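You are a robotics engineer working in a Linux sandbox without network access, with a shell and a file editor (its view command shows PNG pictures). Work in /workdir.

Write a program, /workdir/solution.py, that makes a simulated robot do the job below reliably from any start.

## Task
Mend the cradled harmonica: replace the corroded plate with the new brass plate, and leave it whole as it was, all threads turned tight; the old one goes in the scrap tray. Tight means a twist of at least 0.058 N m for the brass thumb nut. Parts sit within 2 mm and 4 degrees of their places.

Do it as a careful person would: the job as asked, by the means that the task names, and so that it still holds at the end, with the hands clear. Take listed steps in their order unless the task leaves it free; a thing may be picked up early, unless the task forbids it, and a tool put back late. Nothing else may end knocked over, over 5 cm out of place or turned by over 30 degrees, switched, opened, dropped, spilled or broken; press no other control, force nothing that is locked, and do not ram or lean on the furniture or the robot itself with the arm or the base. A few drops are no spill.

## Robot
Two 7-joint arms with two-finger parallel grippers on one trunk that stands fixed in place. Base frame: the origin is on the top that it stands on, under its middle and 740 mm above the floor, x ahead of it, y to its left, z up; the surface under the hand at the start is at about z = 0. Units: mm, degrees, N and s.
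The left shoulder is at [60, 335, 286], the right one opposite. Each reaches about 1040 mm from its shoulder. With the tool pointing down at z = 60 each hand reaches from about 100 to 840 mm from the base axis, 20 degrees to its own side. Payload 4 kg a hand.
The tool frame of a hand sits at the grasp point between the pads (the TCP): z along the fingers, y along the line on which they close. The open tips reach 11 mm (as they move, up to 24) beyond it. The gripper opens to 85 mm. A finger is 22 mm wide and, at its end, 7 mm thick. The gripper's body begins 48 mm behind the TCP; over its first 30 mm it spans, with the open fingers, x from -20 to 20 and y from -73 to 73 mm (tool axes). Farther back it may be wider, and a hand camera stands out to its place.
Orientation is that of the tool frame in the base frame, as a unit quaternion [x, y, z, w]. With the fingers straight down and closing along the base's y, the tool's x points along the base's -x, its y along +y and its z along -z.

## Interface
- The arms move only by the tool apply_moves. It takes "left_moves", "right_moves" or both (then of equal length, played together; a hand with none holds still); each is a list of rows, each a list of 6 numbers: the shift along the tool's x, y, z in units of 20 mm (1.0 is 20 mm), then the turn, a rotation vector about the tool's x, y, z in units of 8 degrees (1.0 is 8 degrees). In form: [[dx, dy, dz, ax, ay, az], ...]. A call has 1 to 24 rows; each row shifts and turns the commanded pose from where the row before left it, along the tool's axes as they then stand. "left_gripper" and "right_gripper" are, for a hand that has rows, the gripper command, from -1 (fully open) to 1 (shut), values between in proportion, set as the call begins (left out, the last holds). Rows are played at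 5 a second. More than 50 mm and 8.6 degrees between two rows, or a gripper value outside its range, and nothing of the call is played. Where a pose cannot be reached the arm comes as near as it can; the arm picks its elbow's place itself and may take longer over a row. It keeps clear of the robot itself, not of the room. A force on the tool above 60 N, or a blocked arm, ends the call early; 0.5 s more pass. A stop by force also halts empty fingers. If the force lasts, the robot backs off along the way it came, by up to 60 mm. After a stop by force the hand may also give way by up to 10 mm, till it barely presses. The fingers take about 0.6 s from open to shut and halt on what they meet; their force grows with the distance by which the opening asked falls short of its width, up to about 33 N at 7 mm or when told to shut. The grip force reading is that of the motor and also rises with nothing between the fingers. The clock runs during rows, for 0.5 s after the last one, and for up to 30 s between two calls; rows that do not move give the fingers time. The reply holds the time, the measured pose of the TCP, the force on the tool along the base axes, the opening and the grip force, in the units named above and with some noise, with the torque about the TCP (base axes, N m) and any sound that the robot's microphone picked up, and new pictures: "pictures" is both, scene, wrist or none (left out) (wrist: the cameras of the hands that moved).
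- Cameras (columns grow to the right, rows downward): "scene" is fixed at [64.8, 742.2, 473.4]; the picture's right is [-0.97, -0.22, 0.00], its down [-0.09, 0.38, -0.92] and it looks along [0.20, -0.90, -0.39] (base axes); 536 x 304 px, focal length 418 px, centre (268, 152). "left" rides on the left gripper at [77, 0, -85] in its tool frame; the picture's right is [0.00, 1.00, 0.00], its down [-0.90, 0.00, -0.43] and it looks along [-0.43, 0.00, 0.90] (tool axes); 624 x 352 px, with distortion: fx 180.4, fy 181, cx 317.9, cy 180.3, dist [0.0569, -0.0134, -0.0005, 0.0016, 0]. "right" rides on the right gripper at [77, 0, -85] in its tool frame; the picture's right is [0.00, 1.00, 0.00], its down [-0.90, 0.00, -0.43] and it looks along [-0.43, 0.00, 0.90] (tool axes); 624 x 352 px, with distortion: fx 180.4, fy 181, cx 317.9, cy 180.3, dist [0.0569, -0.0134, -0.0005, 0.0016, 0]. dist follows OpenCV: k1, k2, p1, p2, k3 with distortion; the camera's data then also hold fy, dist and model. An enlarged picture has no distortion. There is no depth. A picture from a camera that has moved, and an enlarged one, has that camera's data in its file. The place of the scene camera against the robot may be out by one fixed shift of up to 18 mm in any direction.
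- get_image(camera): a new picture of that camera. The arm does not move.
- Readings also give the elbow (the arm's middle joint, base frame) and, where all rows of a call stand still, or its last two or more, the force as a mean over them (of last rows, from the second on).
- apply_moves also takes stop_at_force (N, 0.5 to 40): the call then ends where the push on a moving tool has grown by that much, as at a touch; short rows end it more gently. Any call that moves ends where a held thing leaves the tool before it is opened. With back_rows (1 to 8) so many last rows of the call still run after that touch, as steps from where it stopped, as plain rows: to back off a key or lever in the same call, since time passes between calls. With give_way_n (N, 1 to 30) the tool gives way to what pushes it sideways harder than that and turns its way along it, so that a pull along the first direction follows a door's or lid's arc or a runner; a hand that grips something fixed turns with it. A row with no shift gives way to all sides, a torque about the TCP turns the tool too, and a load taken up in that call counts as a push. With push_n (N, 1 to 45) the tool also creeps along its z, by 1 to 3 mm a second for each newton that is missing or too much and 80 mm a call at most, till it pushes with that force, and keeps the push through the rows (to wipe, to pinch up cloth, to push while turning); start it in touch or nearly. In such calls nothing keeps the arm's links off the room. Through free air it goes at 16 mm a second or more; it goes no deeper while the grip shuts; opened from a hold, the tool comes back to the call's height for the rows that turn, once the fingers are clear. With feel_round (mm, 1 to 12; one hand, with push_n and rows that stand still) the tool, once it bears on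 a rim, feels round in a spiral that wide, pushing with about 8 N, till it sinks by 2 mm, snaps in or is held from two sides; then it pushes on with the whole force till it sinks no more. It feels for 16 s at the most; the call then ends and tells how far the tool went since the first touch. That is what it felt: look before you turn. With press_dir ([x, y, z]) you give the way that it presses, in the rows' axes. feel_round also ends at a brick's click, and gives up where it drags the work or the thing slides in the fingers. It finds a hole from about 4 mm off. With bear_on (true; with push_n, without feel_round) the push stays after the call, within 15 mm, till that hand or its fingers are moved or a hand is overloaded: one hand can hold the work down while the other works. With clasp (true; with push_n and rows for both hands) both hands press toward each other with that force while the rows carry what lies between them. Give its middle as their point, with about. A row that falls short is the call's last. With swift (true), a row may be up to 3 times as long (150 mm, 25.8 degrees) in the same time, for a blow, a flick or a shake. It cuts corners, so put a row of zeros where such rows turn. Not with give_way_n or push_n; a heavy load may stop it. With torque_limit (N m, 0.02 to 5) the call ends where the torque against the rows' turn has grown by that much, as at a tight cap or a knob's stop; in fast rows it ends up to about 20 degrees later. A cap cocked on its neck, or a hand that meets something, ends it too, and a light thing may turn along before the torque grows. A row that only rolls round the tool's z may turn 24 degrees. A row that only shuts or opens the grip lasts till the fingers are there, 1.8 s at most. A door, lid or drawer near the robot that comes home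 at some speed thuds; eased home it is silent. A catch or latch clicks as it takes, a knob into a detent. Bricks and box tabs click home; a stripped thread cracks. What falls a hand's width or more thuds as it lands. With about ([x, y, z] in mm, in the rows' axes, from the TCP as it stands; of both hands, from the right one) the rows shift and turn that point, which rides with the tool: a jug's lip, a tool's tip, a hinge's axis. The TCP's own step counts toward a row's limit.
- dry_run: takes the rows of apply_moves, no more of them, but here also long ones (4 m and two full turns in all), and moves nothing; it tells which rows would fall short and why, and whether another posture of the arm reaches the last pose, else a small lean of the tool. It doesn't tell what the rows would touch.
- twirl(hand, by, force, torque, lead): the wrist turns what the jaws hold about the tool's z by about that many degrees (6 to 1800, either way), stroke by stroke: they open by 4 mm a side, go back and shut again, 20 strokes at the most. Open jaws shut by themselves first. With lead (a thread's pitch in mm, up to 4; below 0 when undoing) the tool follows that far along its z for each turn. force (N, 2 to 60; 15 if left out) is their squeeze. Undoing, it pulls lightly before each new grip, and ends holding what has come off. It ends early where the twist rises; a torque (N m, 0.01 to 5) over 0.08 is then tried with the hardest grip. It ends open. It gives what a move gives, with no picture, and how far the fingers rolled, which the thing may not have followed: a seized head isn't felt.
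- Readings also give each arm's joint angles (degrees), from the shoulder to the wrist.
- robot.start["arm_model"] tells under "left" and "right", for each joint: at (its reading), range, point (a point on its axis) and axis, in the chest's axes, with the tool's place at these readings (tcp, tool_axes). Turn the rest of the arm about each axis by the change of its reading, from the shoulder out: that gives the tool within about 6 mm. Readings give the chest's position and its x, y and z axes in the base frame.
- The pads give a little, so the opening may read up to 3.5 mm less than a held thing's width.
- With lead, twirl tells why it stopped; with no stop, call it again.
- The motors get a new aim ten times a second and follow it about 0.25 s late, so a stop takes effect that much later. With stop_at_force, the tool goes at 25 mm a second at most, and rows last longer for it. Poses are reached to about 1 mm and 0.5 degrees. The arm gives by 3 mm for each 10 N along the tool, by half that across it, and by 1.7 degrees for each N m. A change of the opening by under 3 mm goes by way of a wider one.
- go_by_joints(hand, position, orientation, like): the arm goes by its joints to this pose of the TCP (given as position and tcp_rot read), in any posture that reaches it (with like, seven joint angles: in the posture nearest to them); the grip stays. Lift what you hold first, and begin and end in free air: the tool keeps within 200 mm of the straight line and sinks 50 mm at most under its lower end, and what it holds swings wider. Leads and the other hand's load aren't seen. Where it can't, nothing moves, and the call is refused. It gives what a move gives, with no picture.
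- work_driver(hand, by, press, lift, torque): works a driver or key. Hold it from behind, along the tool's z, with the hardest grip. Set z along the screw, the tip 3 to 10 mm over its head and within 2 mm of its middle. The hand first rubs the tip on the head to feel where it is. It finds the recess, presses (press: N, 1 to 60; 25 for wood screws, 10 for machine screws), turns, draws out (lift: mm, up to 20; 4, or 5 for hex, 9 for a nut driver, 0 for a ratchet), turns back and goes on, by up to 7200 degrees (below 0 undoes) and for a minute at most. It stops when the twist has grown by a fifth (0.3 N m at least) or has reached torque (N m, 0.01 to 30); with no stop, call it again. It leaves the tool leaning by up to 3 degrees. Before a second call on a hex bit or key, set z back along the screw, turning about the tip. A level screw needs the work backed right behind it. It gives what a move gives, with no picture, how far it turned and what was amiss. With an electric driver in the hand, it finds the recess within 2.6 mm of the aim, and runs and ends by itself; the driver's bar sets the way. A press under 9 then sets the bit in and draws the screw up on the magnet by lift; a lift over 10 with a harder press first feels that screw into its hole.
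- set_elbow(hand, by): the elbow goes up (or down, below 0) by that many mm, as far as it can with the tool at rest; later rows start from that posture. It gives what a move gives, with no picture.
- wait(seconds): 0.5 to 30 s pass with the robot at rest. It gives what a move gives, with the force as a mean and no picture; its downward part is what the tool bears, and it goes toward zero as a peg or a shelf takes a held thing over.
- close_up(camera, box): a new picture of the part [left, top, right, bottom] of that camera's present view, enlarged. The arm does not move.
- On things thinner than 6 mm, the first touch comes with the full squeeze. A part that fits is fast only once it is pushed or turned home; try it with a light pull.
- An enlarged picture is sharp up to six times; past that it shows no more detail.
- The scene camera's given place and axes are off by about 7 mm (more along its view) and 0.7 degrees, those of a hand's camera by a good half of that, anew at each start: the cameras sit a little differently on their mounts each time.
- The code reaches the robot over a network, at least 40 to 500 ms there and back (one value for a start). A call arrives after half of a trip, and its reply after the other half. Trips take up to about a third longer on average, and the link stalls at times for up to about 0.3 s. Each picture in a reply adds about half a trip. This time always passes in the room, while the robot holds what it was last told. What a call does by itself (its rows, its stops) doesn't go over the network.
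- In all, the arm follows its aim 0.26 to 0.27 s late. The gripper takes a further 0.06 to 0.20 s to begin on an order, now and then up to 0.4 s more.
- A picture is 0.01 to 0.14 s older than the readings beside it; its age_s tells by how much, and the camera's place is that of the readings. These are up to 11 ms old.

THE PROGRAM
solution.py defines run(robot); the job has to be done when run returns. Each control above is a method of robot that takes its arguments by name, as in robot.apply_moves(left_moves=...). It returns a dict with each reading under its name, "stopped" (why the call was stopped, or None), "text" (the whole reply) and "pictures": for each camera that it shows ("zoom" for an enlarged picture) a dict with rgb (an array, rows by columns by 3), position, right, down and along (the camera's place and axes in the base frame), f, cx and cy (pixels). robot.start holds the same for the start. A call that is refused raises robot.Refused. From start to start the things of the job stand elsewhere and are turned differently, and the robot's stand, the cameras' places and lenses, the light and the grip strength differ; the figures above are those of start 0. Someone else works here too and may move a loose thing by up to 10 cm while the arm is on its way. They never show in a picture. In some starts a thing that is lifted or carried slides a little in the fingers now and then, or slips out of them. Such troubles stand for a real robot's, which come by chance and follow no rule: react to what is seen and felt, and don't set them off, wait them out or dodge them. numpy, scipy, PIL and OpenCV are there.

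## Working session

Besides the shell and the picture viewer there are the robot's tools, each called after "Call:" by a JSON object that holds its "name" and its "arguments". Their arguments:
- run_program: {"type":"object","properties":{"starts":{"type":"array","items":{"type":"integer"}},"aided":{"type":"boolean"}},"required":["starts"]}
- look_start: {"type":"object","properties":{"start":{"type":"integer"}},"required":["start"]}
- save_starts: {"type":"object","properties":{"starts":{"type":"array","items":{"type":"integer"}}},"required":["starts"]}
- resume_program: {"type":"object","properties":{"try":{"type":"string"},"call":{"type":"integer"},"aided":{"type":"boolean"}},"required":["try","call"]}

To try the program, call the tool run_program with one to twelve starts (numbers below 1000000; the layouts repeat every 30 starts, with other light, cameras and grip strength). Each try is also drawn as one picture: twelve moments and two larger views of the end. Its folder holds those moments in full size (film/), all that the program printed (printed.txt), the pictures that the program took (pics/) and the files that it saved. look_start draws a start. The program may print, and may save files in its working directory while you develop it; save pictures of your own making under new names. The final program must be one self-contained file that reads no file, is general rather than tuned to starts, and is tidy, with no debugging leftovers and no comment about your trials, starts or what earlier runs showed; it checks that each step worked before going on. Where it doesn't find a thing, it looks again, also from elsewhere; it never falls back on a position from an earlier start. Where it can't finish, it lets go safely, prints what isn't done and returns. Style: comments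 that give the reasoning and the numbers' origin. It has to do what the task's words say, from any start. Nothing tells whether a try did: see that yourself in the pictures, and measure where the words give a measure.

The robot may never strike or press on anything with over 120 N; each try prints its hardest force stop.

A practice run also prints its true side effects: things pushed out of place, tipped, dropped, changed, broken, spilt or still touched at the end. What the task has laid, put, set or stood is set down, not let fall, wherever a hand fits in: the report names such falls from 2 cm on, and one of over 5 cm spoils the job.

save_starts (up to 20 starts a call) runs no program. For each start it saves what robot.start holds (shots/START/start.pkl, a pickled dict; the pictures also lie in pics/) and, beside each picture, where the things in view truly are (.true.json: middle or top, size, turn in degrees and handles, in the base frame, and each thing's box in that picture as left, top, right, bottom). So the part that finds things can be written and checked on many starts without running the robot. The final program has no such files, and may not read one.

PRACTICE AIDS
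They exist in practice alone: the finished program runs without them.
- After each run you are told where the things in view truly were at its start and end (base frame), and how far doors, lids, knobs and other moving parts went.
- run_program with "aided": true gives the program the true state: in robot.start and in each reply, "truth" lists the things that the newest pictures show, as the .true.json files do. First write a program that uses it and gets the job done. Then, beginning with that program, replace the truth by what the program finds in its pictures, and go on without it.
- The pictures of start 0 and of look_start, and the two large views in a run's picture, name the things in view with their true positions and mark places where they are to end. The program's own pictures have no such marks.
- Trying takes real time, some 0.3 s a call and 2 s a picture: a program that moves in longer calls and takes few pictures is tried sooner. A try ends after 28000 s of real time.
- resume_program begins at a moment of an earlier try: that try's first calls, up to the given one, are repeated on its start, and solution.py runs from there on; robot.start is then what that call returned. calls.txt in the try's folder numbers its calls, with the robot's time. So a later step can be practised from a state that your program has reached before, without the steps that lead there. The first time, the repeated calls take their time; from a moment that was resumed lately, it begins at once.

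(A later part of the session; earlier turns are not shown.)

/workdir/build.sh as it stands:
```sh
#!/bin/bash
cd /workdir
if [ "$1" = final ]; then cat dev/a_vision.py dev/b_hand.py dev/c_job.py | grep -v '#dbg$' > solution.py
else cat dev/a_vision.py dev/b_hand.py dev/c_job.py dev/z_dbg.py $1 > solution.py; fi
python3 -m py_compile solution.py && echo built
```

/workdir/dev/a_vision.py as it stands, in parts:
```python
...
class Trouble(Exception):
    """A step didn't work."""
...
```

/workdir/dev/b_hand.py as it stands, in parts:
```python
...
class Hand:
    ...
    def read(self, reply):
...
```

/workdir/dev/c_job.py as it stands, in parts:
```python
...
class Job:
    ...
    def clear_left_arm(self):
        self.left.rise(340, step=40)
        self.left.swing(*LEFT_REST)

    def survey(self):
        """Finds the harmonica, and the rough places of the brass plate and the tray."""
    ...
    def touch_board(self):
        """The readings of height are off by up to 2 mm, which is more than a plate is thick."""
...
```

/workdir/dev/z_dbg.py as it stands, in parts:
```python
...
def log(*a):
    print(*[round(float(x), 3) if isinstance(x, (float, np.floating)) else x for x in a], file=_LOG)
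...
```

```bash
cd /workdir && sed -n 1,370p dev/c_job.py
```

```text
# ---------------------------------------------------------------- the job

NUT_TIPS = 48.2
SWING = 157.5
TRAY_RIMS = (20, 23, 26, 29)
TWIST = 0.11
MEETING = Place(np.array([320.0, 80.0, 160.0]), 90, 20)
LEFT_POSTURE = [-46, 46, -30, 137, -60, 52]
STOOLS = {SILVER: COVER, OLD: COMB, BRASS: COMB}


class Job:
    def __init__(self, robot):
        self.robot = robot
        self.hand, self.left = Hand(robot, "right"), Hand(robot, "left")
        self.studs = None
        self.tray = None
        self.spots = {}
        self.places = {}
        self.hold = None

    @property
    def middle(self):
        return self.studs.mean(0)

    @property
    def heading(self):
        return heading_of(self.studs[0] - self.studs[1])

    # ------------------------------------------------------------ looking

    def hover(self, target, earlier=None):
        """Brings the camera as straight over the target as it goes, but 65 mm or more from an earlier view."""
        hand, options = self.hand, []
        for heading, ahead, aside in product((90, 135, 180), (-20, 0, 35, 70), range(-140, 141, 35)):
            eye = target + along(heading) * ahead + along(heading + 90) * aside
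            point = at_height(eye - along(heading) * CAMERA[0], HOVER)
            if earlier is None or apart(eye, earlier.eye) > 65:
                cost = np.hypot(1.2 * ahead, aside) + abs(heading - hand.heading) / 9 + apart(point, self.middle) / 20
                options.append((cost, point, heading))
        for _, point, heading in sorted(options, key=lambda option: option[0]):
            if in_reach(point, heading):
                return hand.travel(point, heading)
        raise Trouble("the hand can't get to where it has to look")

    def overlook(self, near):
        """Yields at one high viewpoint after another round the place."""
        for heading, shift in ((180, (0, 0)), (90, (0, 0)), (180, (-50, -130)), (180, (-50, 130))):
            point = at_height(near - along(heading) * 35, 235) + [*shift, 0]
            while not in_reach(point, heading):
                point += 0.1 * (np.array([280, 30, 235]) - point)
            self.hand.travel(point, heading)
            yield

    def pinpoint(self, find, guess):
        """A hole's place in space, from two viewpoints, or None; also the pictures."""
        self.hover(guess)
        first = self.hand.look_at(guess, 28)
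        a = find(first, [guess] + [first.slide(guess, z) for z in range(4, 60, 9)], 15)
        if a is None:
            return None, [first]
        self.hover(a, first)
        second = self.hand.look_at(a, 28)
        b = find(second, [first.slide(a, z) for z in a[2] + np.arange(-16, 17, 4)], 2.5)
        return None if b is None else crossing(first, a, second, b), [first, second]

    def measure(self, part, guess):
        """The place of the part, from its two holes and its red dot, or None if it isn't near the guess."""
        holes, dots, shift = [], [], 0
        for near, outward in zip(holes_of(part, guess)[::-1], (guess.heading + 180, guess.heading)):
            hole, views = self.pinpoint(partial(find_hole, part), near + shift)
            if hole is None:
                return None
            holes.insert(0, hole)
            dots.insert(0, max(redness(view, hole, outward) for view in views))
            shift = along(outward) * (along(outward) @ (hole - near))
        if dots[1] > dots[0] + 0.25:
            holes.reverse()
        axis = holes[0] - holes[1]
        span = np.linalg.norm(axis)
        tipped = 180 * (max(dots) < 0.35 and part != OLD)
        face = np.mean(holes, 0)
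        place = Place(face - [0, 0, part.top if tipped else part.face], heading_of(axis),
                      np.degrees(np.arcsin(axis[2] / span)), tipped)
        log("measure", part.name, place.centre, place.heading, place.pitch, "span", span, "dots", np.array(dots))  #dbg
        # All parts have the same holes, so those of the harmonica and of the other parts are ruled out.
        taken = any(apart(face, there.centre) < 4 and abs(face[2] - there.centre[2] - other.face) < 1
                    for other, there in self.places.items() if other != part)
        seated = apart(place.centre, self.middle) < 2 and place.centre[2] < part.seat + 2
        return None if abs(span - 2 * HALF_SPAN) > 1.5 or taken or seated else place

    def measure_nut(self, nut, guess):
        """The nut's place, whichever way up it is, or None if it isn't near the guess."""
        near = guess.centre + [0, 0, nut.top]
        top, views = self.pinpoint(partial(find_ring, NUT_RINGS), near)
        log("nut top", top)  #dbg
        if top is None:
            place = find_lying_nut(views[0], near, 15)
        else:
            boss_up = any(ring_map(view, top, BOSS_RING, 0.5, 6)[2].max() > 0.45 for view in views)
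            place = Place(top - [0, 0, nut.top], guess.heading, tipped=180 * boss_up)
        return place if place and apart(place.centre, self.other_nut(nut)) > 6 else None

    def other_nut(self, nut):
        end = 1 - NUTS.index(nut)
        return self.places[NUTS[end]].centre if NUTS[end] in self.places else self.studs[end]

    def guesses(self, part):
        """Yields where the part may be: first where it was left, then what looks like it from high up."""
        last = self.places[part]
        yield last
        for _ in self.overlook(last.centre):
            if part in NUTS:
                near = at_height(last.centre, BOARD + part.top)
                found = find_nuts(self.hand.look_at(near, 140), near, 140, 4)
                found = [last._replace(centre=top - [0, 0, part.top]) for top in found
                         if apart(top, self.other_nut(part)) > 10]
            else:
                fits = find_boxes(self.hand.look(), last.centre, 170, (12, 28, 44), (LENGTH, part.width), part.colour, 6)
                known = [self.middle] + [there.centre for other, there in self.places.items() if other != part]
                fits.sort(key=lambda fit: 0.4 * (min(apart(fit[1].centre, k) for k in known) < 8) - fit[0])
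                found = [Place(box.centre, toward(box.heading, last.heading)) for _, box in fits]
            yield from found[:3]

    def locate(self, part):
        """Finds the part; tells whether it lies level and as high as it was left."""
        last = self.places[part]
        for guess in self.guesses(part):
            place = (self.measure_nut if part in NUTS else self.measure)(part, guess)
            if place:
                # The height that it was left at is known better than two pictures can tell it.
                level = abs(place.centre[2] - last.centre[2]) < 2 and abs(place.pitch) < 1.2
                self.places[part] = place._replace(centre=at_height(place.centre, last.centre[2]), pitch=0) if level else place
                return level
        self.rake(part)
        raise Trouble(f"the {part.name} isn't to be seen")

    def locate_tray(self):
        """Finds the tray; returns the picture."""
        for _ in self.overlook(self.tray.centre):
            view = self.hand.look()
            (score, tray), = find_boxes(view, self.tray.centre, 250, TRAY_RIMS, TRAY, "red", 1)
            if score > 0.6:
                self.tray = tray
                return view
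        raise Trouble("the scrap tray isn't to be seen")

    def sight_stud(self, end, z=HOVER, reach=6.0):
        """Measures a stud, or the nut on it. From 94 mm back the camera sees past the end of a held part."""
        bare = NUTS[end] in self.places
        guess, heading = at_height(self.studs[end], STUD_TIP if bare else NUT_SEAT + NUT_HEIGHT + 1), self.heading
        self.hand.travel(at_height(guess - along(heading) * 94, z), heading)
        view = self.hand.look_at(guess, 25)
        middle = find_ring(STUD_RINGS if bare else NUT_RINGS, view, [guess], reach)
        if middle is None:
            raise Lost("the harmonica isn't where it was")
        self.studs[end] = at_height(middle, STUD_TIP)
        return view

    def measure_studs(self, z=HOVER, reach=6.0):
        """Measures both studs; returns the pictures."""
        views = [self.sight_stud(end, z, reach) for end in (1, 0)][::-1]
        log("studs", self.studs.ravel(), apart(*self.studs))  #dbg
        if abs(apart(*self.studs) - 2 * HALF_SPAN) > 1.5:
            raise Lost("the studs aren't to be made out")
        return views

    def find_harmonica(self, near, reach, heading, confirm):
        """Tries what looks like the harmonica's topmost part from high up, till a closer look confirms it."""
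        top = next((part for part in (COVER, SILVER, COMB, OLD, BRASS) if part not in self.places), COVER)
        for _ in self.overlook(near):
            for _, box in find_boxes(self.hand.look(), near, reach, (30, 43), (LENGTH + 3, top.width + 3), top.colour, 3):
                self.studs = at_height(box.centre, STUD_TIP) + np.outer([1, -1], along(toward(box.heading, heading))) * HALF_SPAN
                with suppress(Lost):
                    return confirm()
        raise Trouble("the harmonica isn't to be seen")

    def touch(self, point, heading, highest, lowest):
        """The height at which the nearly shut fingertips come to bear, or None if they get down to the lowest."""
        hand, tips = self.hand, tip_reach(4)
        hand.travel(at_height(point, HOVER), heading, width=4)
        hand.settle(at_height(point, highest + 4 + tips), heading, across=0.5, high=1.5)
        touched = hand.sink(lowest + tips)
        log("felt", touched, hand.p[2] - tips)  #dbg
        return hand.p[2] - tips if touched else None

    def feel(self, point, highest, lowest):
        height = self.touch(point, self.heading, highest, lowest)
        self.hand.rise(HOVER)
        return height

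    # ------------------------------------------------------------ getting ready

    def clear_left_arm(self):
        self.left.rise(340, step=40)
        self.left.swing(*LEFT_REST)

    def survey(self):
        """Finds the harmonica, and the rough places of the brass plate and the tray."""
        area = np.array([255.0, 30.0, 0.0])
        self.hand.rise(310, step=25)
        self.find_harmonica(area, 330, 90, self.calibrate)
        next(self.overlook(area))
        view = self.hand.look()
        (_, brass), = find_boxes(view, area, 330, [RAIL + BRASS.top], (LENGTH, BRASS.width), BRASS.colour, 1)
        (_, self.tray), = find_boxes(view, area, 330, TRAY_RIMS, TRAY, "red", 1)
        self.places[BRASS] = Place(at_height(brass.centre, RAIL), brass.heading)

    def calibrate(self):
        """Fits the error of the camera's mount to eight sightings of one nut, then measures both."""
        hand, top = self.hand, NUT_SEAT + NUT_HEIGHT
        hand.mount = np.zeros(6)
        hand.travel(at_height(self.middle + [73, 0, 0], 150), 180, width=36)
        (_, box), = find_boxes(hand.look(), self.middle, 25, [44], (166, 32), "metal", 1)
        self.studs = at_height(box.centre, STUD_TIP) + np.outer([1, -1], along(box.heading)) * HALF_SPAN
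        end = int(self.middle[1] > 70)
        guess = at_height(self.studs[end], top)
        poses = [(180, (73, 0, 100)), (180, (73, 0, 40)), (180, (-10, 0, 45)), (90, (80, 55, 40)),
                 (90, (80, -55, 40)), (90, (-60, 0, 40)), (10, (30, 0, 40)), (90, (73, 0, 40))]
        sightings = []

        def misfit(x):
            errors = [x[:6] / [4, 4, 5, 0.4, 0.4, 0.4]]
            for view, pixel in sightings:
                view.remount(x[:6])
                miss = view.pixels(at_height(x[6:], top)) - pixel
                errors.append(miss / view.lens * np.linalg.norm(view.eye - guess) / 0.1)
            return np.concatenate(errors)

        for tried, (heading, offset) in enumerate(poses):
            hand.travel(guess - facing(heading).apply(offset), heading, width=60)
            view = hand.look_at(guess, 25)
            hole = find_ring(NUT_RINGS, view, [guess], 18)
            if hole is not None:
                sightings.append((view, view.pixels(hole)))
                fit = least_squares(misfit, np.r_[hand.mount, hole[:2]], loss="soft_l1", f_scale=3)
                hand.mount, guess = fit.x[:6], at_height(fit.x[6:], top)
            elif tried - len(sightings) >= 2:
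                raise Lost("there is no nut on it")
        log("mount", hand.mount, "nut", guess, "misfit", np.abs(fit.fun[6:]).max() * 0.1)  #dbg
        self.studs += at_height(guess - self.studs[end], 0)
        hand.grip(36)
        dots = [redness(view, at_height(stud, COVER.seat + COVER.top), self.heading + turn)
                for view, stud, turn in zip(self.measure_studs(reach=16), self.studs, (0, 180))]
        log("dots", dots)  #dbg
        if dots[1] > dots[0] + 0.25:
            self.studs = self.studs[::-1].copy()

    def plan_spots(self):
        """Picks bare places on the board for what is still on the harmonica, the long parts first."""
        next(self.overlook(self.middle + [30, 0, 0]))
        room = FreeRoom(self.hand.look_at(at_height(self.middle + [45, 0, 0], BOARD), 170), self.middle)
        for part, near in zip((COMB, COVER, *NUTS), (self.middle, self.middle, *self.studs)):
            if part not in self.places:
                sizes = [(30, 50)] if part in NUTS else [(LENGTH + 8, 36), (30, 62)]
                self.spots[part] = room.claim(near, self.heading, sizes)

    def touch_board(self):
        """The readings of height are off by up to 2 mm, which is more than a plate is thick."""
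        self.plan_spots()
        height = self.feel(self.spots[COMB].centre, BOARD + 4, BOARD - 4)
        if height is None or height > BOARD + 3:
            raise Trouble("the board isn't at the height that it should be")
        self.hand.z_error += height - BOARD
        self.hand.read(self.hand.reply)
        self.hand.anchor()

    # ------------------------------------------------------------ taking up and putting down

    def close_on(self, part, place, lean):
        """Squeezes with about 25 N and notes how the part lies in the hand."""
        hand = self.hand
        hand.grip(part.width - (5 if part in NUTS else 7))
        hand.play(STILL * 2)
        shift = frame(place).inv().apply(hand.p - place.centre)
        log("grasp", part.name, hand.width, "shift", shift, "lean", lean)  #dbg
        if abs(hand.width - part.width) > (1.5 if abs(lean) > 20 else 1.0):
            raise Trouble(f"the fingers missed the {part.name}")
        hand.held_width, self.hold = hand.width, Hold(shift * [1, 0, 1], lean)

    def comes_free(self, part, rise):
        """Draws the held part up. If it sticks or brings more than its own weight along, it is put back."""
        hand, start = self.hand, self.hand.p[2]
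        free = hand.draw_up(start + rise)
        hand.play(STILL * 4)
        log("pull", part.name, free, hand.force[2])  #dbg
        if free and -hand.force[2] < (0.7 if part in NUTS else 1.5):
            return True
        hand.sink(start)
        return False

    def lift(self, part, place):
        """Straight up till clear of the studs, then level at carrying height."""
        hand = self.hand
        point, heading, lean = pose_for(Place(at_height(place.centre, CARRY), place.heading), self.hold)
        on_studs = apart(place.centre, self.middle) < LENGTH and place.centre[2] > 24
        if not self.comes_free(part, max(on_studs * (STUD_TIP + 1 - place.centre[2]), 3)):
            raise Trouble(f"the {part.name} is caught")
        hand.rise(point[2], step=10)
        if place.pitch:
            hand.move(at_height(point, hand.p[2]), heading, lean)
        state(self)  #dbg

    def lift_off(self, part):
        """Takes the topmost part off the studs."""
        self.measure_studs()
        place = Place(at_height(self.middle, part.seat), self.heading)
        point = place.centre + [0, 0, part.tips + tip_reach(part.width)]
        self.hand.travel(point + [0, 0, 10], place.heading, width=part.width + 6)
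        self.hand.settle(point, place.heading, high=0.5)
        self.close_on(part, place, 0.0)
        self.lift(part, place)

    def grips(self, part):
        """Yields (place, hold) for the grips within reach, the plainest first."""
        place, tips = self.places[part], tip_reach(part.width)
        if part in NUTS:
            headings = [place.heading, heading_of(-along(place.heading))] if place.tipped == 90 else [90, 180, 135, 45]
            choices = [(place._replace(heading=heading), offset) for heading in headings for offset in (0, 7, -7)]
        else:
            choices = [(place, offset) for offset in (0, 35, -35, 60, -60, 80, -80)]
        upright, steep = [0, -6, 6, -12, 12, 20], [35, -30, 25, -25]
        kinds = [upright] if part not in STOOLS else [steep] if place.centre[2] < BOARD + 2.5 else [upright, steep]
        for (place, offset), leans in product(choices, kinds):
            for lean in leans:
                sin, cos = np.sin(np.radians(lean)), np.cos(np.radians(lean))
                corner = np.clip(0.3 * lean, -8, 8) * (part not in NUTS)
                hold = Hold(np.array([offset - tips * sin + corner * cos, 0, tips * cos + 11 * abs(sin)]), lean)
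                if all(in_reach(*pose_for(at._replace(centre=at_height(at.centre, z)), hold))
                       for at in (place, self.parking(part)) for z in (at.centre[2], CARRY)):
                    yield place, hold, offset == 0 == lean
                    break

    def pick_up(self, part):
        """Takes a loose part wherever the fingers get down beside it; tells whether the grip is a plain one."""
        hand, blocked = self.hand, 0
        for _ in range(18):
            before = self.places[part].centre
            level = self.locate(part)
            blocked *= apart(before, self.places[part].centre) < 5
            grip = next(islice(self.grips(part), blocked, None), None)
            if grip is None:
                break
            place, hold, plain = grip
            # A plate that has to be taken anew goes on its stool, which the laden hand can't look for.
            stool = self.places.get(STOOLS.get(part))
            if stool and blocked < 2 and not (plain and level) and apart(stool.centre, place.centre) > 12:
                self.locate(STOOLS[part])
            down, heading, lean = pose_for(place, hold)
            hand.travel(at_height(down, max(HOVER, down[2] + 30)), heading, lean, part.width + 6)
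            above = down + [0, 0, part.top + 4]
            if not hand.lower(above):
                hand.settle(above, heading, lean, across=0.7, high=2.5)
                hand.sink(down[2] + part.tips)
            overlap = down[2] + part.top - hand.p[2]
            log("overlap", hold.shift[0], lean, overlap)  #dbg
            if overlap > (1.1 if abs(hold.lean) > 20 else 0.6 * (part.top - part.tips)):
                self.close_on(part, place, hold.lean)
                self.lift(part, place)
                return plain and level
            hand.rise(HOVER)
            blocked += 1
            if place.centre[2] < BOARD + 6:
                self.rake(part)
        raise Trouble(f"the fingers don't get down beside the {part.name}")

    def set_down(self, part, place, clearance=8.0, force=2.5):
        """Carries what is held there, sinks till it rests and lets go."""
```

```bash
cd /workdir && sed -n 371,720p dev/c_job.py
```

```text
        hand = self.hand
        point, heading, lean = pose_for(place, self.hold)
        hand.travel(at_height(point, max(hand.p[2], point[2] + clearance)), heading, lean)
        hand.lower(point + [0, 0, clearance])
        hand.sink(point[2] - place.centre[2] - 3, force)
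        log("set down", part.name, hand.p[2] - point[2])  #dbg
        self.places[part] = place
        hand.grip(hand.width + 4.5)
        self.hold = None
        hand.move(hand.p + [0, 0, 10], step=5)

    def parking(self, part):
        """Where a part waits. A plate goes on a thicker part, so that the fingertips get below it."""
        if part not in STOOLS:
            return self.spots[part]
        under = self.places[STOOLS[part]]
        return under._replace(centre=under.centre + [0, 0, STOOLS[part].top])

    def park(self, part):
        if part in self.places:
            self.pick_up(part)
        else:
            if part not in STOOLS:
                self.plan_spots()
            self.lift_off(part)
        self.set_down(part, self.parking(part))

    def tip(self, nut):
        """Gives the held nut a quarter turn: it is taken anew leaning one way and put down leaning the other."""
        hand = self.hand
        back, ahead = (Hold([0, 0, 6.6] - facing(0, lean).apply([-6.5, 0, 20]), lean) for lean in (50, -35))
        benches = [Place(at_height(self.middle + [85, -y, 0], BOARD), 90) for y in (0, 30, 60)]
        bench = next((at for at in benches if in_reach(*pose_for(at, ahead))), benches[-1])
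        self.set_down(nut, bench)
        point, heading, lean = pose_for(bench, back)
        hand.rise(HOVER)
        hand.travel(point + [0, 0, 20], heading, lean, nut.width + 6)
        hand.settle(point + [0, 0, 20], heading, lean, high=2.5)
        hand.sink(point[2] - 3)
        log("tip grip", hand.p - point)  #dbg
        self.close_on(nut, bench, lean)
        self.hold = ahead
        self.set_down(nut, bench, 14)

    def turn_over(self, part):
        """The left hand takes the held part by its end, rolls half a turn and gives it back."""
        hand, left = self.hand, self.left
        axis, up = frame(MEETING).apply([[1, 0, 0], [0, 0, 1]])
        end = MEETING.centre + up * part.top / 2 + axis * (LENGTH / 2 - 5)
        before, after = (90, -70, LEFT_POSTURE + [-12]), (-90, 70, LEFT_POSTURE + [168])
        point, heading, lean = pose_for(MEETING, self.hold)
        try:
            left.swing(end + 80 * axis, *before)
            hand.travel(point, heading, lean)
            left.swing(end, *before)
            left.grip(part.width - 7)
            if left.width < part.width - 3:
                raise Trouble(f"the left hand missed the {part.name}")
            hand.grip(part.width + 20)
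            hand.move(point + 45 * up, heading, lean)
            left.swing(end, *after)
            state(self)  #dbg
            hand.move(*pose_for(MEETING, Hold(np.array([0, 0, tip_reach(part.width) - 7]), 0.0)), step=10, still=1)
            self.close_on(part, MEETING, 0.0)
        finally:
            left.grip(85)
            left.swing(end + 80 * axis, *after)
            left.swing(*LEFT_REST)
        self.set_down(part, self.parking(part), 16)

    def rake(self, part):
        """If a long part may stand or lie against the cradle's flank, the fingertips draw it away from there."""
        hand, axes = self.hand, frame(Place(self.middle, self.heading))
        ahead, aside, _ = axes.inv().apply(self.places[part].centre - self.middle)
        if part in NUTS or abs(ahead) > LENGTH or abs(aside) > 48:
            return
        outward = axes.apply([0, np.sign(aside), 0])
        for distance, lowest in ((27.3, 28), (31, BOARD + 0.9)):
            point = self.middle + axes.apply([ahead, 0, 0]) + distance * outward
            if self.touch(point, self.heading + 90, STUD_TIP - 4, lowest) is not None:
                hand.play([np.r_[hand.turn.inv().apply(outward) * 1.1 / 20, 0, 0, 0]] * 24, push_n=4)
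                self.places[part] = self.places[part]._replace(centre=at_height(point + 20 * outward, BOARD))
                state(self)  #dbg
            hand.rise(HOVER)

    def take(self, part):
        """Gets the part into the upright hand, by its middle and the right way up; till then it takes it anew."""
        for _ in range(6):
            plain, tipped = self.pick_up(part), self.places[part].tipped
            if tipped and part in NUTS:
                self.tip(part)
            elif not plain:
                self.set_down(part, self.parking(part))
            elif tipped:
                self.turn_over(part)
            else:
                return
        raise Trouble(f"the {part.name} can't be got straight into the hand")

    # ------------------------------------------------------------ the plates, the comb and the cover

    def in_tray(self):
        """The plate's place on the tray's floor, tilted if the hand gets there in no other way."""
        for pitch in (0, -4, 4, -8, 8, -12, 12, -16, 16, -22, 22):
            place = Place(self.tray.centre - [0, 0, 16], toward(self.tray.heading, self.hand.heading), pitch)
            if all(in_reach(*pose_for(place._replace(centre=place.centre + [0, 0, up]), self.hold)) for up in (0, 55)):
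                return place
        raise Trouble("the scrap tray is out of reach")

    def lies_in_tray(self, part, view):
        """Whether the plate shows in the tray with its corners inside the rim (194 by 64 mm)."""
        (score, box), = find_boxes(view, self.tray.centre, 30, [self.tray.centre[2] - 14], (LENGTH, part.width), part.colour, 1)
        corners = box.centre + frame(box).apply([[x * LENGTH / 2, y * part.width / 2, 0] for x, y in product((-1, 1), (-1, 1))])
        inside = np.abs(frame(self.tray).inv().apply(corners - self.tray.centre))[:, :2]
        log("in tray", score, inside.max(0))  #dbg
        return score > 0.5 and (inside < [97, 32]).all()

    def scrap(self, part):
        """Lays the old plate in the tray, unless it lies there."""
        hand, view = self.hand, self.locate_tray()
        if part not in self.places:
            self.lift_off(part)
        elif self.lies_in_tray(part, view):
            return
        else:
            self.take(part)
        goal = self.in_tray()
        dip = LENGTH / 2 * abs(np.sin(np.radians(goal.pitch)))
        hand.travel(*pose_for(goal._replace(centre=at_height(goal.centre, CARRY + dip)), self.hold))
        if not tray_is_at(hand.look(), self.tray):
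            raise Trouble("the scrap tray isn't where it was")
        self.set_down(part, goal, 20 + dip, 5 if goal.pitch else 2.5)
        # Open fingers nearly fill the tray's width and could take it along.
        hand.grip(20)
        if not self.lies_in_tray(part, self.locate_tray()):
            raise Trouble(f"the {part.name} isn't in the tray")

    def holes_in_hand(self, part):
        """The held part's holes in the tool's axes. Their distance shows whether it has tilted."""
        hand = self.hand
        guesses = [hand.p + hand.turn.apply([x, 0, self.hold.shift[2] - part.face]) for x in (HALF_SPAN, -HALF_SPAN)]
        holes = [find_hole(part, hand.look_at(guess), [guess], 8) for guess in guesses]
        if holes[0] is None or holes[1] is None or abs(apart(*holes) - 2 * HALF_SPAN) > 2.8:
            raise Trouble(f"the {part.name} has slid in the fingers")
        log("in hand", hand.turn.inv().apply(np.array(holes) - hand.p).ravel(), "span", apart(*holes))  #dbg
        return hand.turn.inv().apply(np.array(holes) - hand.p)

    def install(self, part):
        """Lowers a part over the studs."""
        hand = self.hand
        if part not in self.places:
            return
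        self.measure_studs()
        self.take(part)
        depth = self.hold.shift[2]
        for attempt in range(4):
            before = self.studs[0].copy()
            self.sight_stud(0, CARRY + depth)
            if attempt or apart(before, self.studs[0]) > 0.7:
                self.measure_studs(CARRY + depth)
            near, far = self.holes_in_hand(part)
            heading = self.heading + np.degrees(np.arctan2(near[1] - far[1], 2 * HALF_SPAN))
            inside = near - (near - far) / np.linalg.norm(near - far) * HALF_SPAN
            point = at_height(self.middle - facing(heading).apply(inside), STUD_TIP + 3.5 + depth)
            hand.move(at_height(point, hand.p[2]), heading, step=8)
            hand.settle(point, heading, across=0.4, high=1.2, askew=0.3)
            hand.sink(part.seat + depth - 3)
            log("fit", part.name, hand.p[2] - depth - part.seat, (hand.p - point)[:2])  #dbg
            if hand.p[2] - depth < part.seat + 1.3:
                hand.grip(part.width + 8)
                self.hold = None
                del self.places[part]
                state(self)  #dbg
                return
            if not self.comes_free(part, CARRY + depth - hand.p[2]):
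                break
        raise Trouble(f"the {part.name} doesn't go over the studs")

    # ------------------------------------------------------------ the nuts

    def regrip(self, nut, heading, squeeze=9):
        """Lets go, rolls back to the heading and takes hold again round the stud's axis."""
        hand = self.hand
        hand.held_width = None
        if abs(hand.heading - heading) > 5:
            hand.roll(hand.heading - heading, 21)
        hand.settle(at_height(self.studs[NUTS.index(nut)], NUT_TIPS + tip_reach(14)), heading, askew=1.5)
        hand.grip(squeeze)
        if not 11.5 < hand.width < 15.5:
            raise Trouble(f"the fingers missed the {nut.name}")

    def reach_for(self, nut, heading):
        """Brings the open fingers over a nut that sits on its stud."""
        end = NUTS.index(nut)
        self.sight_stud(end)
        self.hand.travel(at_height(self.studs[end], HOVER), heading, width=22)

    def unscrew(self, nut):
        hand = self.hand
        if nut in self.places:
            return self.park(nut)
        self.plan_spots()
        self.reach_for(nut, 90 - SWING)
        for stroke in range(12):
            self.regrip(nut, 90 - SWING, 9 if stroke else 0)
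            hand.roll(-2 * SWING)
            if stroke < 6:
                continue
            hand.held_width, self.hold = hand.width, Hold(np.array([0, 0, hand.p[2] - NUT_FREE]), 0.0)
            if self.comes_free(nut, 2.5):
                hand.draw_up(CARRY + self.hold.shift[2])
                return self.set_down(nut, self.parking(nut))
            self.hold = None
        raise Trouble(f"the {nut.name} doesn't come off")

    def start_nut(self, nut):
        """Sets the held nut on its stud and gives it the first turn, pressing lightly."""
        hand, end, depth, heading = self.hand, NUTS.index(nut), self.hold.shift[2], 90 + SWING
        for _ in range(4):
            self.sight_stud(end, CARRY + depth)
            guess = hand.p + hand.turn.apply([0, 0, depth - nut.top])
            hole = find_ring(NUT_RINGS[:1], hand.look_at(guess), [guess], 6)
            if hole is None or apart(hole, guess) > 2.5:
                raise Trouble(f"the {nut.name} has slid in the fingers")
            inside = hand.turn.inv().apply(hole - hand.p)
            point = at_height(self.studs[end] - facing(heading).apply(inside), STUD_TIP + 3 + depth)
            hand.travel(at_height(point, hand.p[2]), heading)
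            hand.settle(point, heading, across=0.35, high=1.2)
            hand.sink(NUT_FREE + depth - 6)
            log("nut foot", hand.p[2] - depth, (hand.p - point)[:2], "inside", inside)  #dbg
            hand.roll(2 * SWING, push_n=2, about=inside.tolist())
            if not self.comes_free(nut, 2.5):
                self.hold = None
                del self.places[nut]
                return
            hand.draw_up(CARRY + depth)
        raise Trouble(f"the {nut.name} doesn't go onto its stud")

    def screw_on(self, nut):
        hand = self.hand
        if nut in self.places:
            self.take(nut)
            self.start_nut(nut)
        else:
            self.reach_for(nut, 90 + SWING)
        for _ in range(9):
            self.regrip(nut, 90 + SWING)
            if hand.roll(2 * SWING, torque_limit=0.06):
                break
        state(self)  #dbg
        self.regrip(nut, 180)
        for _ in range(4):
            reply = hand.twirl(by=360, force=60, torque=TWIST)
            state(self)  #dbg
            if "twist" in (reply["stopped"] or "") and abs(reply["fingers rolled"]) < 25:
                break
        else:
            raise Trouble(f"the {nut.name} doesn't get tight")
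        hand.grip(24)
        top = self.feel(self.studs[NUTS.index(nut)], NUT_FREE + nut.top, nut.seat)
        if top is None or abs(top - nut.seat - nut.top) > 1.2:
            raise Trouble(f"the {nut.name} isn't down on the cover")

    # ------------------------------------------------------------ the whole

    def let_go(self, part):
        """Frees the hand: what it holds goes to its waiting place, or else is put down where it is."""
        hand = self.hand
        with suppress(Trouble):
            # What has tilted in the fingers hangs lower, so it is carried higher.
            if self.hold and hand.held_width and self.comes_free(part, 3):
                hand.draw_up(CARRY + 8 + self.hold.shift[2])
                self.set_down(part, self.parking(part))
        with suppress(Slipped):
            if self.hold and hand.held_width:
                hand.sink(self.hold.shift[2] - 3)
        if hand.p[2] < HOVER - 5 or self.hold:
            hand.grip(hand.width + 6)
            hand.rise(HOVER)

    def recover(self, part, trouble):
        """Gets the hand free after a setback and notes where things are to be looked for."""
        hand = self.hand
        self.let_go(part)
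        if self.hold:
            under = hand.p - frame(Place(hand.p, hand.heading)).apply(self.hold.shift)
            self.places[part], self.hold = Place(at_height(under, BOARD), heading_of(along(hand.heading))), None
            if self.fell_home(part):
                del self.places[part]
        if isinstance(trouble, Lost):
            self.find_harmonica(self.middle, 130, self.heading, partial(self.measure_studs, reach=16))

    def fell_home(self, part):
        """What slips out right over the studs may simply have slid back down them."""
        home = self.studs[NUTS.index(part)] if part in NUTS else self.middle
        if apart(self.places[part].centre, home) > 6:
            return False
        if part in NUTS:
            self.locate(part)
            return apart(self.places[part].centre, home) < 1.2 and self.places[part].centre[2] < STUD_TIP - 1
        top = self.feel(home, STUD_TIP + part.top, part.seat - 2)
        return top is not None and abs(top - part.seat - part.top) < 0.9

    def persist(self, step, part):
        for _ in range(6):
            try:
                step(part)
                return self.hand.rise(HOVER)
            except Trouble as trouble:
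                print(f"{part.name}: {trouble}")
                log("SETBACK", step.__name__, part.name, trouble)  #dbg
                state(self)  #dbg
                self.recover(part, trouble)
        raise Trouble(f"six tries with the {part.name} failed")

    def mend(self):
        steps = ([("unscrew", self.unscrew, nut) for nut in NUTS[::-1]]
                 + [("take off", self.park, part) for part in (COVER, SILVER, COMB)]
                 + [("scrap", self.scrap, OLD)]
                 + [("put on", self.install, part) for part in (BRASS, COMB, SILVER, COVER)]
                 + [("tighten", self.screw_on, nut) for nut in NUTS[::-1]]
                 + [("check on", self.scrap, OLD)])
        try:
            self.clear_left_arm()
            self.survey()
            self.touch_board()
            while steps:
                self.persist(*steps[0][1:])
                steps.pop(0)
            print("The harmonica is mended and the corroded plate is in the tray.")
        except (Trouble, self.robot.Refused) as trouble:
            print(f"Stopped: {trouble}. Not done:", ", ".join(f"{verb} the {part.name}" for verb, _, part in steps))
            with suppress(Trouble, self.robot.Refused):
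                self.let_go(steps[0][2])
                self.hand.rise(HOVER + 60)


def run(robot):
    robot = Logged(robot)  #dbg
    Job(robot).mend()
```

```bash
cd /workdir && cat dev/x4.py; echo ------; cat dev/x5.py; echo ------; cat dev/x6.py; echo -----; cat lg.sh; ls runs | tail -20
```

```text
import json, os
def truth_of(job, key):
    job.hand.look()
    return [x for x in _S['truth'] if key in x['name'] and 'centre' in x]
KEY = {COVER: 'top cover', SILVER: 'silver', COMB: 'comb', OLD: 'corroded', BRASS: 'brass plate', NUTS[0]: 'nut', NUTS[1]: 'nut'}
def drop_at(job, part, point):
    """carry toward the point and open the fingers"""
    hand = job.hand
    hand.move(at_height(point, hand.p[2]), 90 if part in NUTS else None)
    hand.grip(hand.width + 9)
    hand.grip(hand.width)
    t = min(truth_of(job, KEY[part]), key=lambda x: apart(x['centre'], point), default=None)
    log('DROP', part.name, (point - job.middle)[:2], t and _short(t))
    return t and 'at %s t%d' % (np.round(np.subtract(t['centre'], at_height(job.middle, 0))).astype(int).tolist(), t['tilt'])
def run(robot):
    robot = Logged(robot)
    job = Job(robot)
    rng = np.random.default_rng(int(abs(robot.start['right_position'][0] * 10)) + SEED)
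    job.clear_left_arm(); job.survey(); job.touch_board()
    for nut in NUTS[::-1]:
        job.persist(job.unscrew, nut)
    try:
        for part in (COVER, SILVER, COMB):
            for k in range(COUNT[part]):
                if part not in STOOLS: job.plan_spots()
                job.lift_off(part)
                way = job.parking(part).centre - job.middle
                d = rng.uniform(3, 42)
                how = drop_at(job, part, job.middle + way / np.linalg.norm(way[:2]) * d)
                t0 = job.hand.reply['clock']
                job.recover(part, None)
                job.persist(job.install, part)
                t, = truth_of(job, KEY[part])
                print(part.name, round(d), how, 'ok' if t['tilt'] < 3 and abs(t['yaw'] + 90) < 4 else 'WRONG', round(job.hand.reply['clock'] - t0), 's')
            if not any(COUNT[p] for p in (COVER, SILVER, COMB)[(COVER, SILVER, COMB).index(part) + 1:]): break
            job.persist(job.park, part)
    except Trouble as t:
        print('FAILED', part.name, round(d), how, t)
SEED = 0
COUNT = {COVER: 2, SILVER: 2, COMB: 2}
------

import json, os
from PIL import Image
def truth_of(job, key):
    job.hand.look()
    return [x for x in _S['truth'] if key in x['name'] and 'centre' in x]
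def snap(job, name, point, half, heading=180, lean=55, dist=130):
    hand = job.hand
    turn = facing(heading, lean)
    eye_dir = turn.apply([-0.43, 0, 0.903])
    p = point - eye_dir * dist - turn.apply(CAMERA)
    log('snap at', p, in_reach(p, heading, lean))
    hand.travel(at_height(p, 150), heading, 0)
    hand.move(p, heading, lean)
    v = hand.look_at(point, half)
    Image.fromarray(v.rgb.astype(np.uint8)).save(name + '.png')
    hand.move(at_height(p, 150), heading, 0)
def run(robot):
    robot = Logged(robot)
    job = Job(robot); hand = job.hand
    rng = np.random.default_rng(int(abs(robot.start['right_position'][0] * 10)))
    job.clear_left_arm(); job.survey(); job.touch_board()
    nut = NUTS[1]
    job.persist(job.unscrew, nut)
    try:
        for k in range(14):
            job.take(nut)
            way = job.parking(nut).centre - job.studs[1]
            d = rng.uniform(3, 47)
            point = job.studs[1] + way / np.linalg.norm(way[:2]) * d
            hand.move(at_height(point, hand.p[2]), 90)
            hand.grip(hand.width + 9)
            log('DROP', round(d), point, [_short(x) for x in truth_of(job, 'nut')])
            job.recover(nut, None)
            next(job.overlook(job.studs[1]))
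            t = min(truth_of(job, 'nut'), key=lambda x: apart(x['centre'], job.studs[1]))
            print(round(d), _short(t))
            if t['tilt'] > 20:
                v = hand.look_at(np.array(t['centre']), 25)
                job.hover(np.array(t['centre']))
                v = hand.look_at(np.array(t['centre']), 25)
                Image.fromarray(v.rgb.astype(np.uint8)).save('tipped.png')
                break
    except Trouble as t:
        print('FAILED', round(d), t)
------

import json, os, pickle
from PIL import Image
def truth_of(job, key):
    job.hand.look()
    return [x for x in _S['truth'] if key in x['name'] and 'centre' in x]
def keep(view, name, t):
    pickle.dump((view, t), open(name + '.pkl', 'wb')) if False else None
    pickle.dump(({k: v for k, v in view.picture.items()}, _S['mount'], t), open(name + '.pkl', 'wb'))
def run(robot):
    robot = Logged(robot)
    job = Job(robot); hand = job.hand
    job.clear_left_arm(); job.survey(); job.touch_board()
    _S['mount'] = hand.mount
    nut = NUTS[1]
    job.persist(job.unscrew, nut)
    try:
        for k in range(5):
            job.hover(job.places[nut].centre)
            t = min(truth_of(job, 'nut'), key=lambda x: apart(x['centre'], job.places[nut].centre))
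            print(k, _short(t), job.places[nut].centre)
            c = at_height(t['centre'], 20)
            job.hover(c); v = hand.look_at(c, 28); keep(v, f'nut{k}a', t)
            job.hover(c, v); v = hand.look_at(c, 28); keep(v, f'nut{k}b', t)
            if k == 4: break
            job.locate = lambda part: True
            job.places[nut] = Place(at_height(t['centre'], BOARD), 90)
            job.pick_up(nut)
            job.tip(nut)
            hand.rise(HOVER)
        del job.locate
        job.persist(job.unscrew, NUTS[0])
        job.plan_spots()
        job.lift_off(COVER)
        for k in range(2):
            job.turn_over(COVER)
            hand.rise(HOVER)
            job.locate(COVER)
            t, = truth_of(job, 'top cover')
            print(k, _short(t), job.places[COVER])
            job.places[COVER] = Place(at_height(t['centre'], BOARD), toward(t['yaw'], 90))
            job.locate = lambda part: True
            job.pick_up(COVER)
            del job.locate
    except Trouble as t:
        print('FAILED', t)
-----
#!/bin/bash
# summary of a run's log
for d in "$@"; do echo "== $d"; grep -E "${P:-SETBACK|JUMP|measure|twirl|felt|^fit|overlap|set down|in tray|nut foot|tray sides|touch}" $d/log.txt | cut -c1-${W:-170}; done
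029_start30
029_start32
029_start34
029_start39
030_start30
030_start32
030_start34
030_start39
031_start30
032_start30
032_start37
032_start44
033_start30
033_start32
033_start34
033_start39
034_start32
034_start35
034_start37
034_start41
```

```bash
cd /workdir && python3 - <<'E'
s=open('dev/c_job.py').read()
old='''    # ------------------------------------------------------------ taking up and putting down
'''
new='''    def get_ready(self):
        self.clear_left_arm()
        for _ in range(3):
            try:
                self.survey()
                return self.touch_board()
            except Trouble as trouble:
                print(f"Getting ready: {trouble}")
                log("SETBACK", "ready", trouble)  #dbg
        raise Trouble("the things of the job can't be made out")

    # ------------------------------------------------------------ taking up and putting down
'''
assert s.count(old)==1
s=s.replace(old,new)
old='''            self.clear_left_arm()
            self.survey()
            self.touch_board()
            while steps:'''
new='''            self.get_ready()
            while steps:'''
assert s.count(old)==1
s=s.replace(old,new)
open('dev/c_job.py','w').write(s)
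E
./build.sh; cat truths.py | head -40; cat runs/034_start32/printed.txt | head -20
```

```text
built
import json,pickle,sys
def truth(n):
    d={}
    for c in ['right','left','scene']:
        t=json.load(open(f'shots/{n}/pics/000_{c}.true.json'))
        for k,v in t.items():
            if isinstance(v,list):
                for x in v:
                    key=(x['name'],tuple(x.get('centre',x.get('top',[]))))
                    d[key]=x
    return list(d.values())
if __name__=='__main__':
  for n in map(int,sys.argv[1:]):
    s=pickle.load(open(f'shots/{n}/start.pkl','rb'))
    print('==',n,s['left_position'],s['right_position'],s['chest position'], s['pictures']['scene']['position'], s['pictures']['right']['f'])
    for x in sorted(truth(n),key=lambda x:x['name']):
        if any(w in x['name'] for w in ['plate','comb','cover','nut','scrap','leaflet','board']):
            print('   ',x['name'],x.get('centre',x.get('top')),x.get('size'),x.get('yaw'),x.get('tilt'))
    print('    others:',[ (x['name']) for x in truth(n) if not any(w in x['name'] for w in ['plate','comb','cover','nut','scrap','leaflet','board'])])
```

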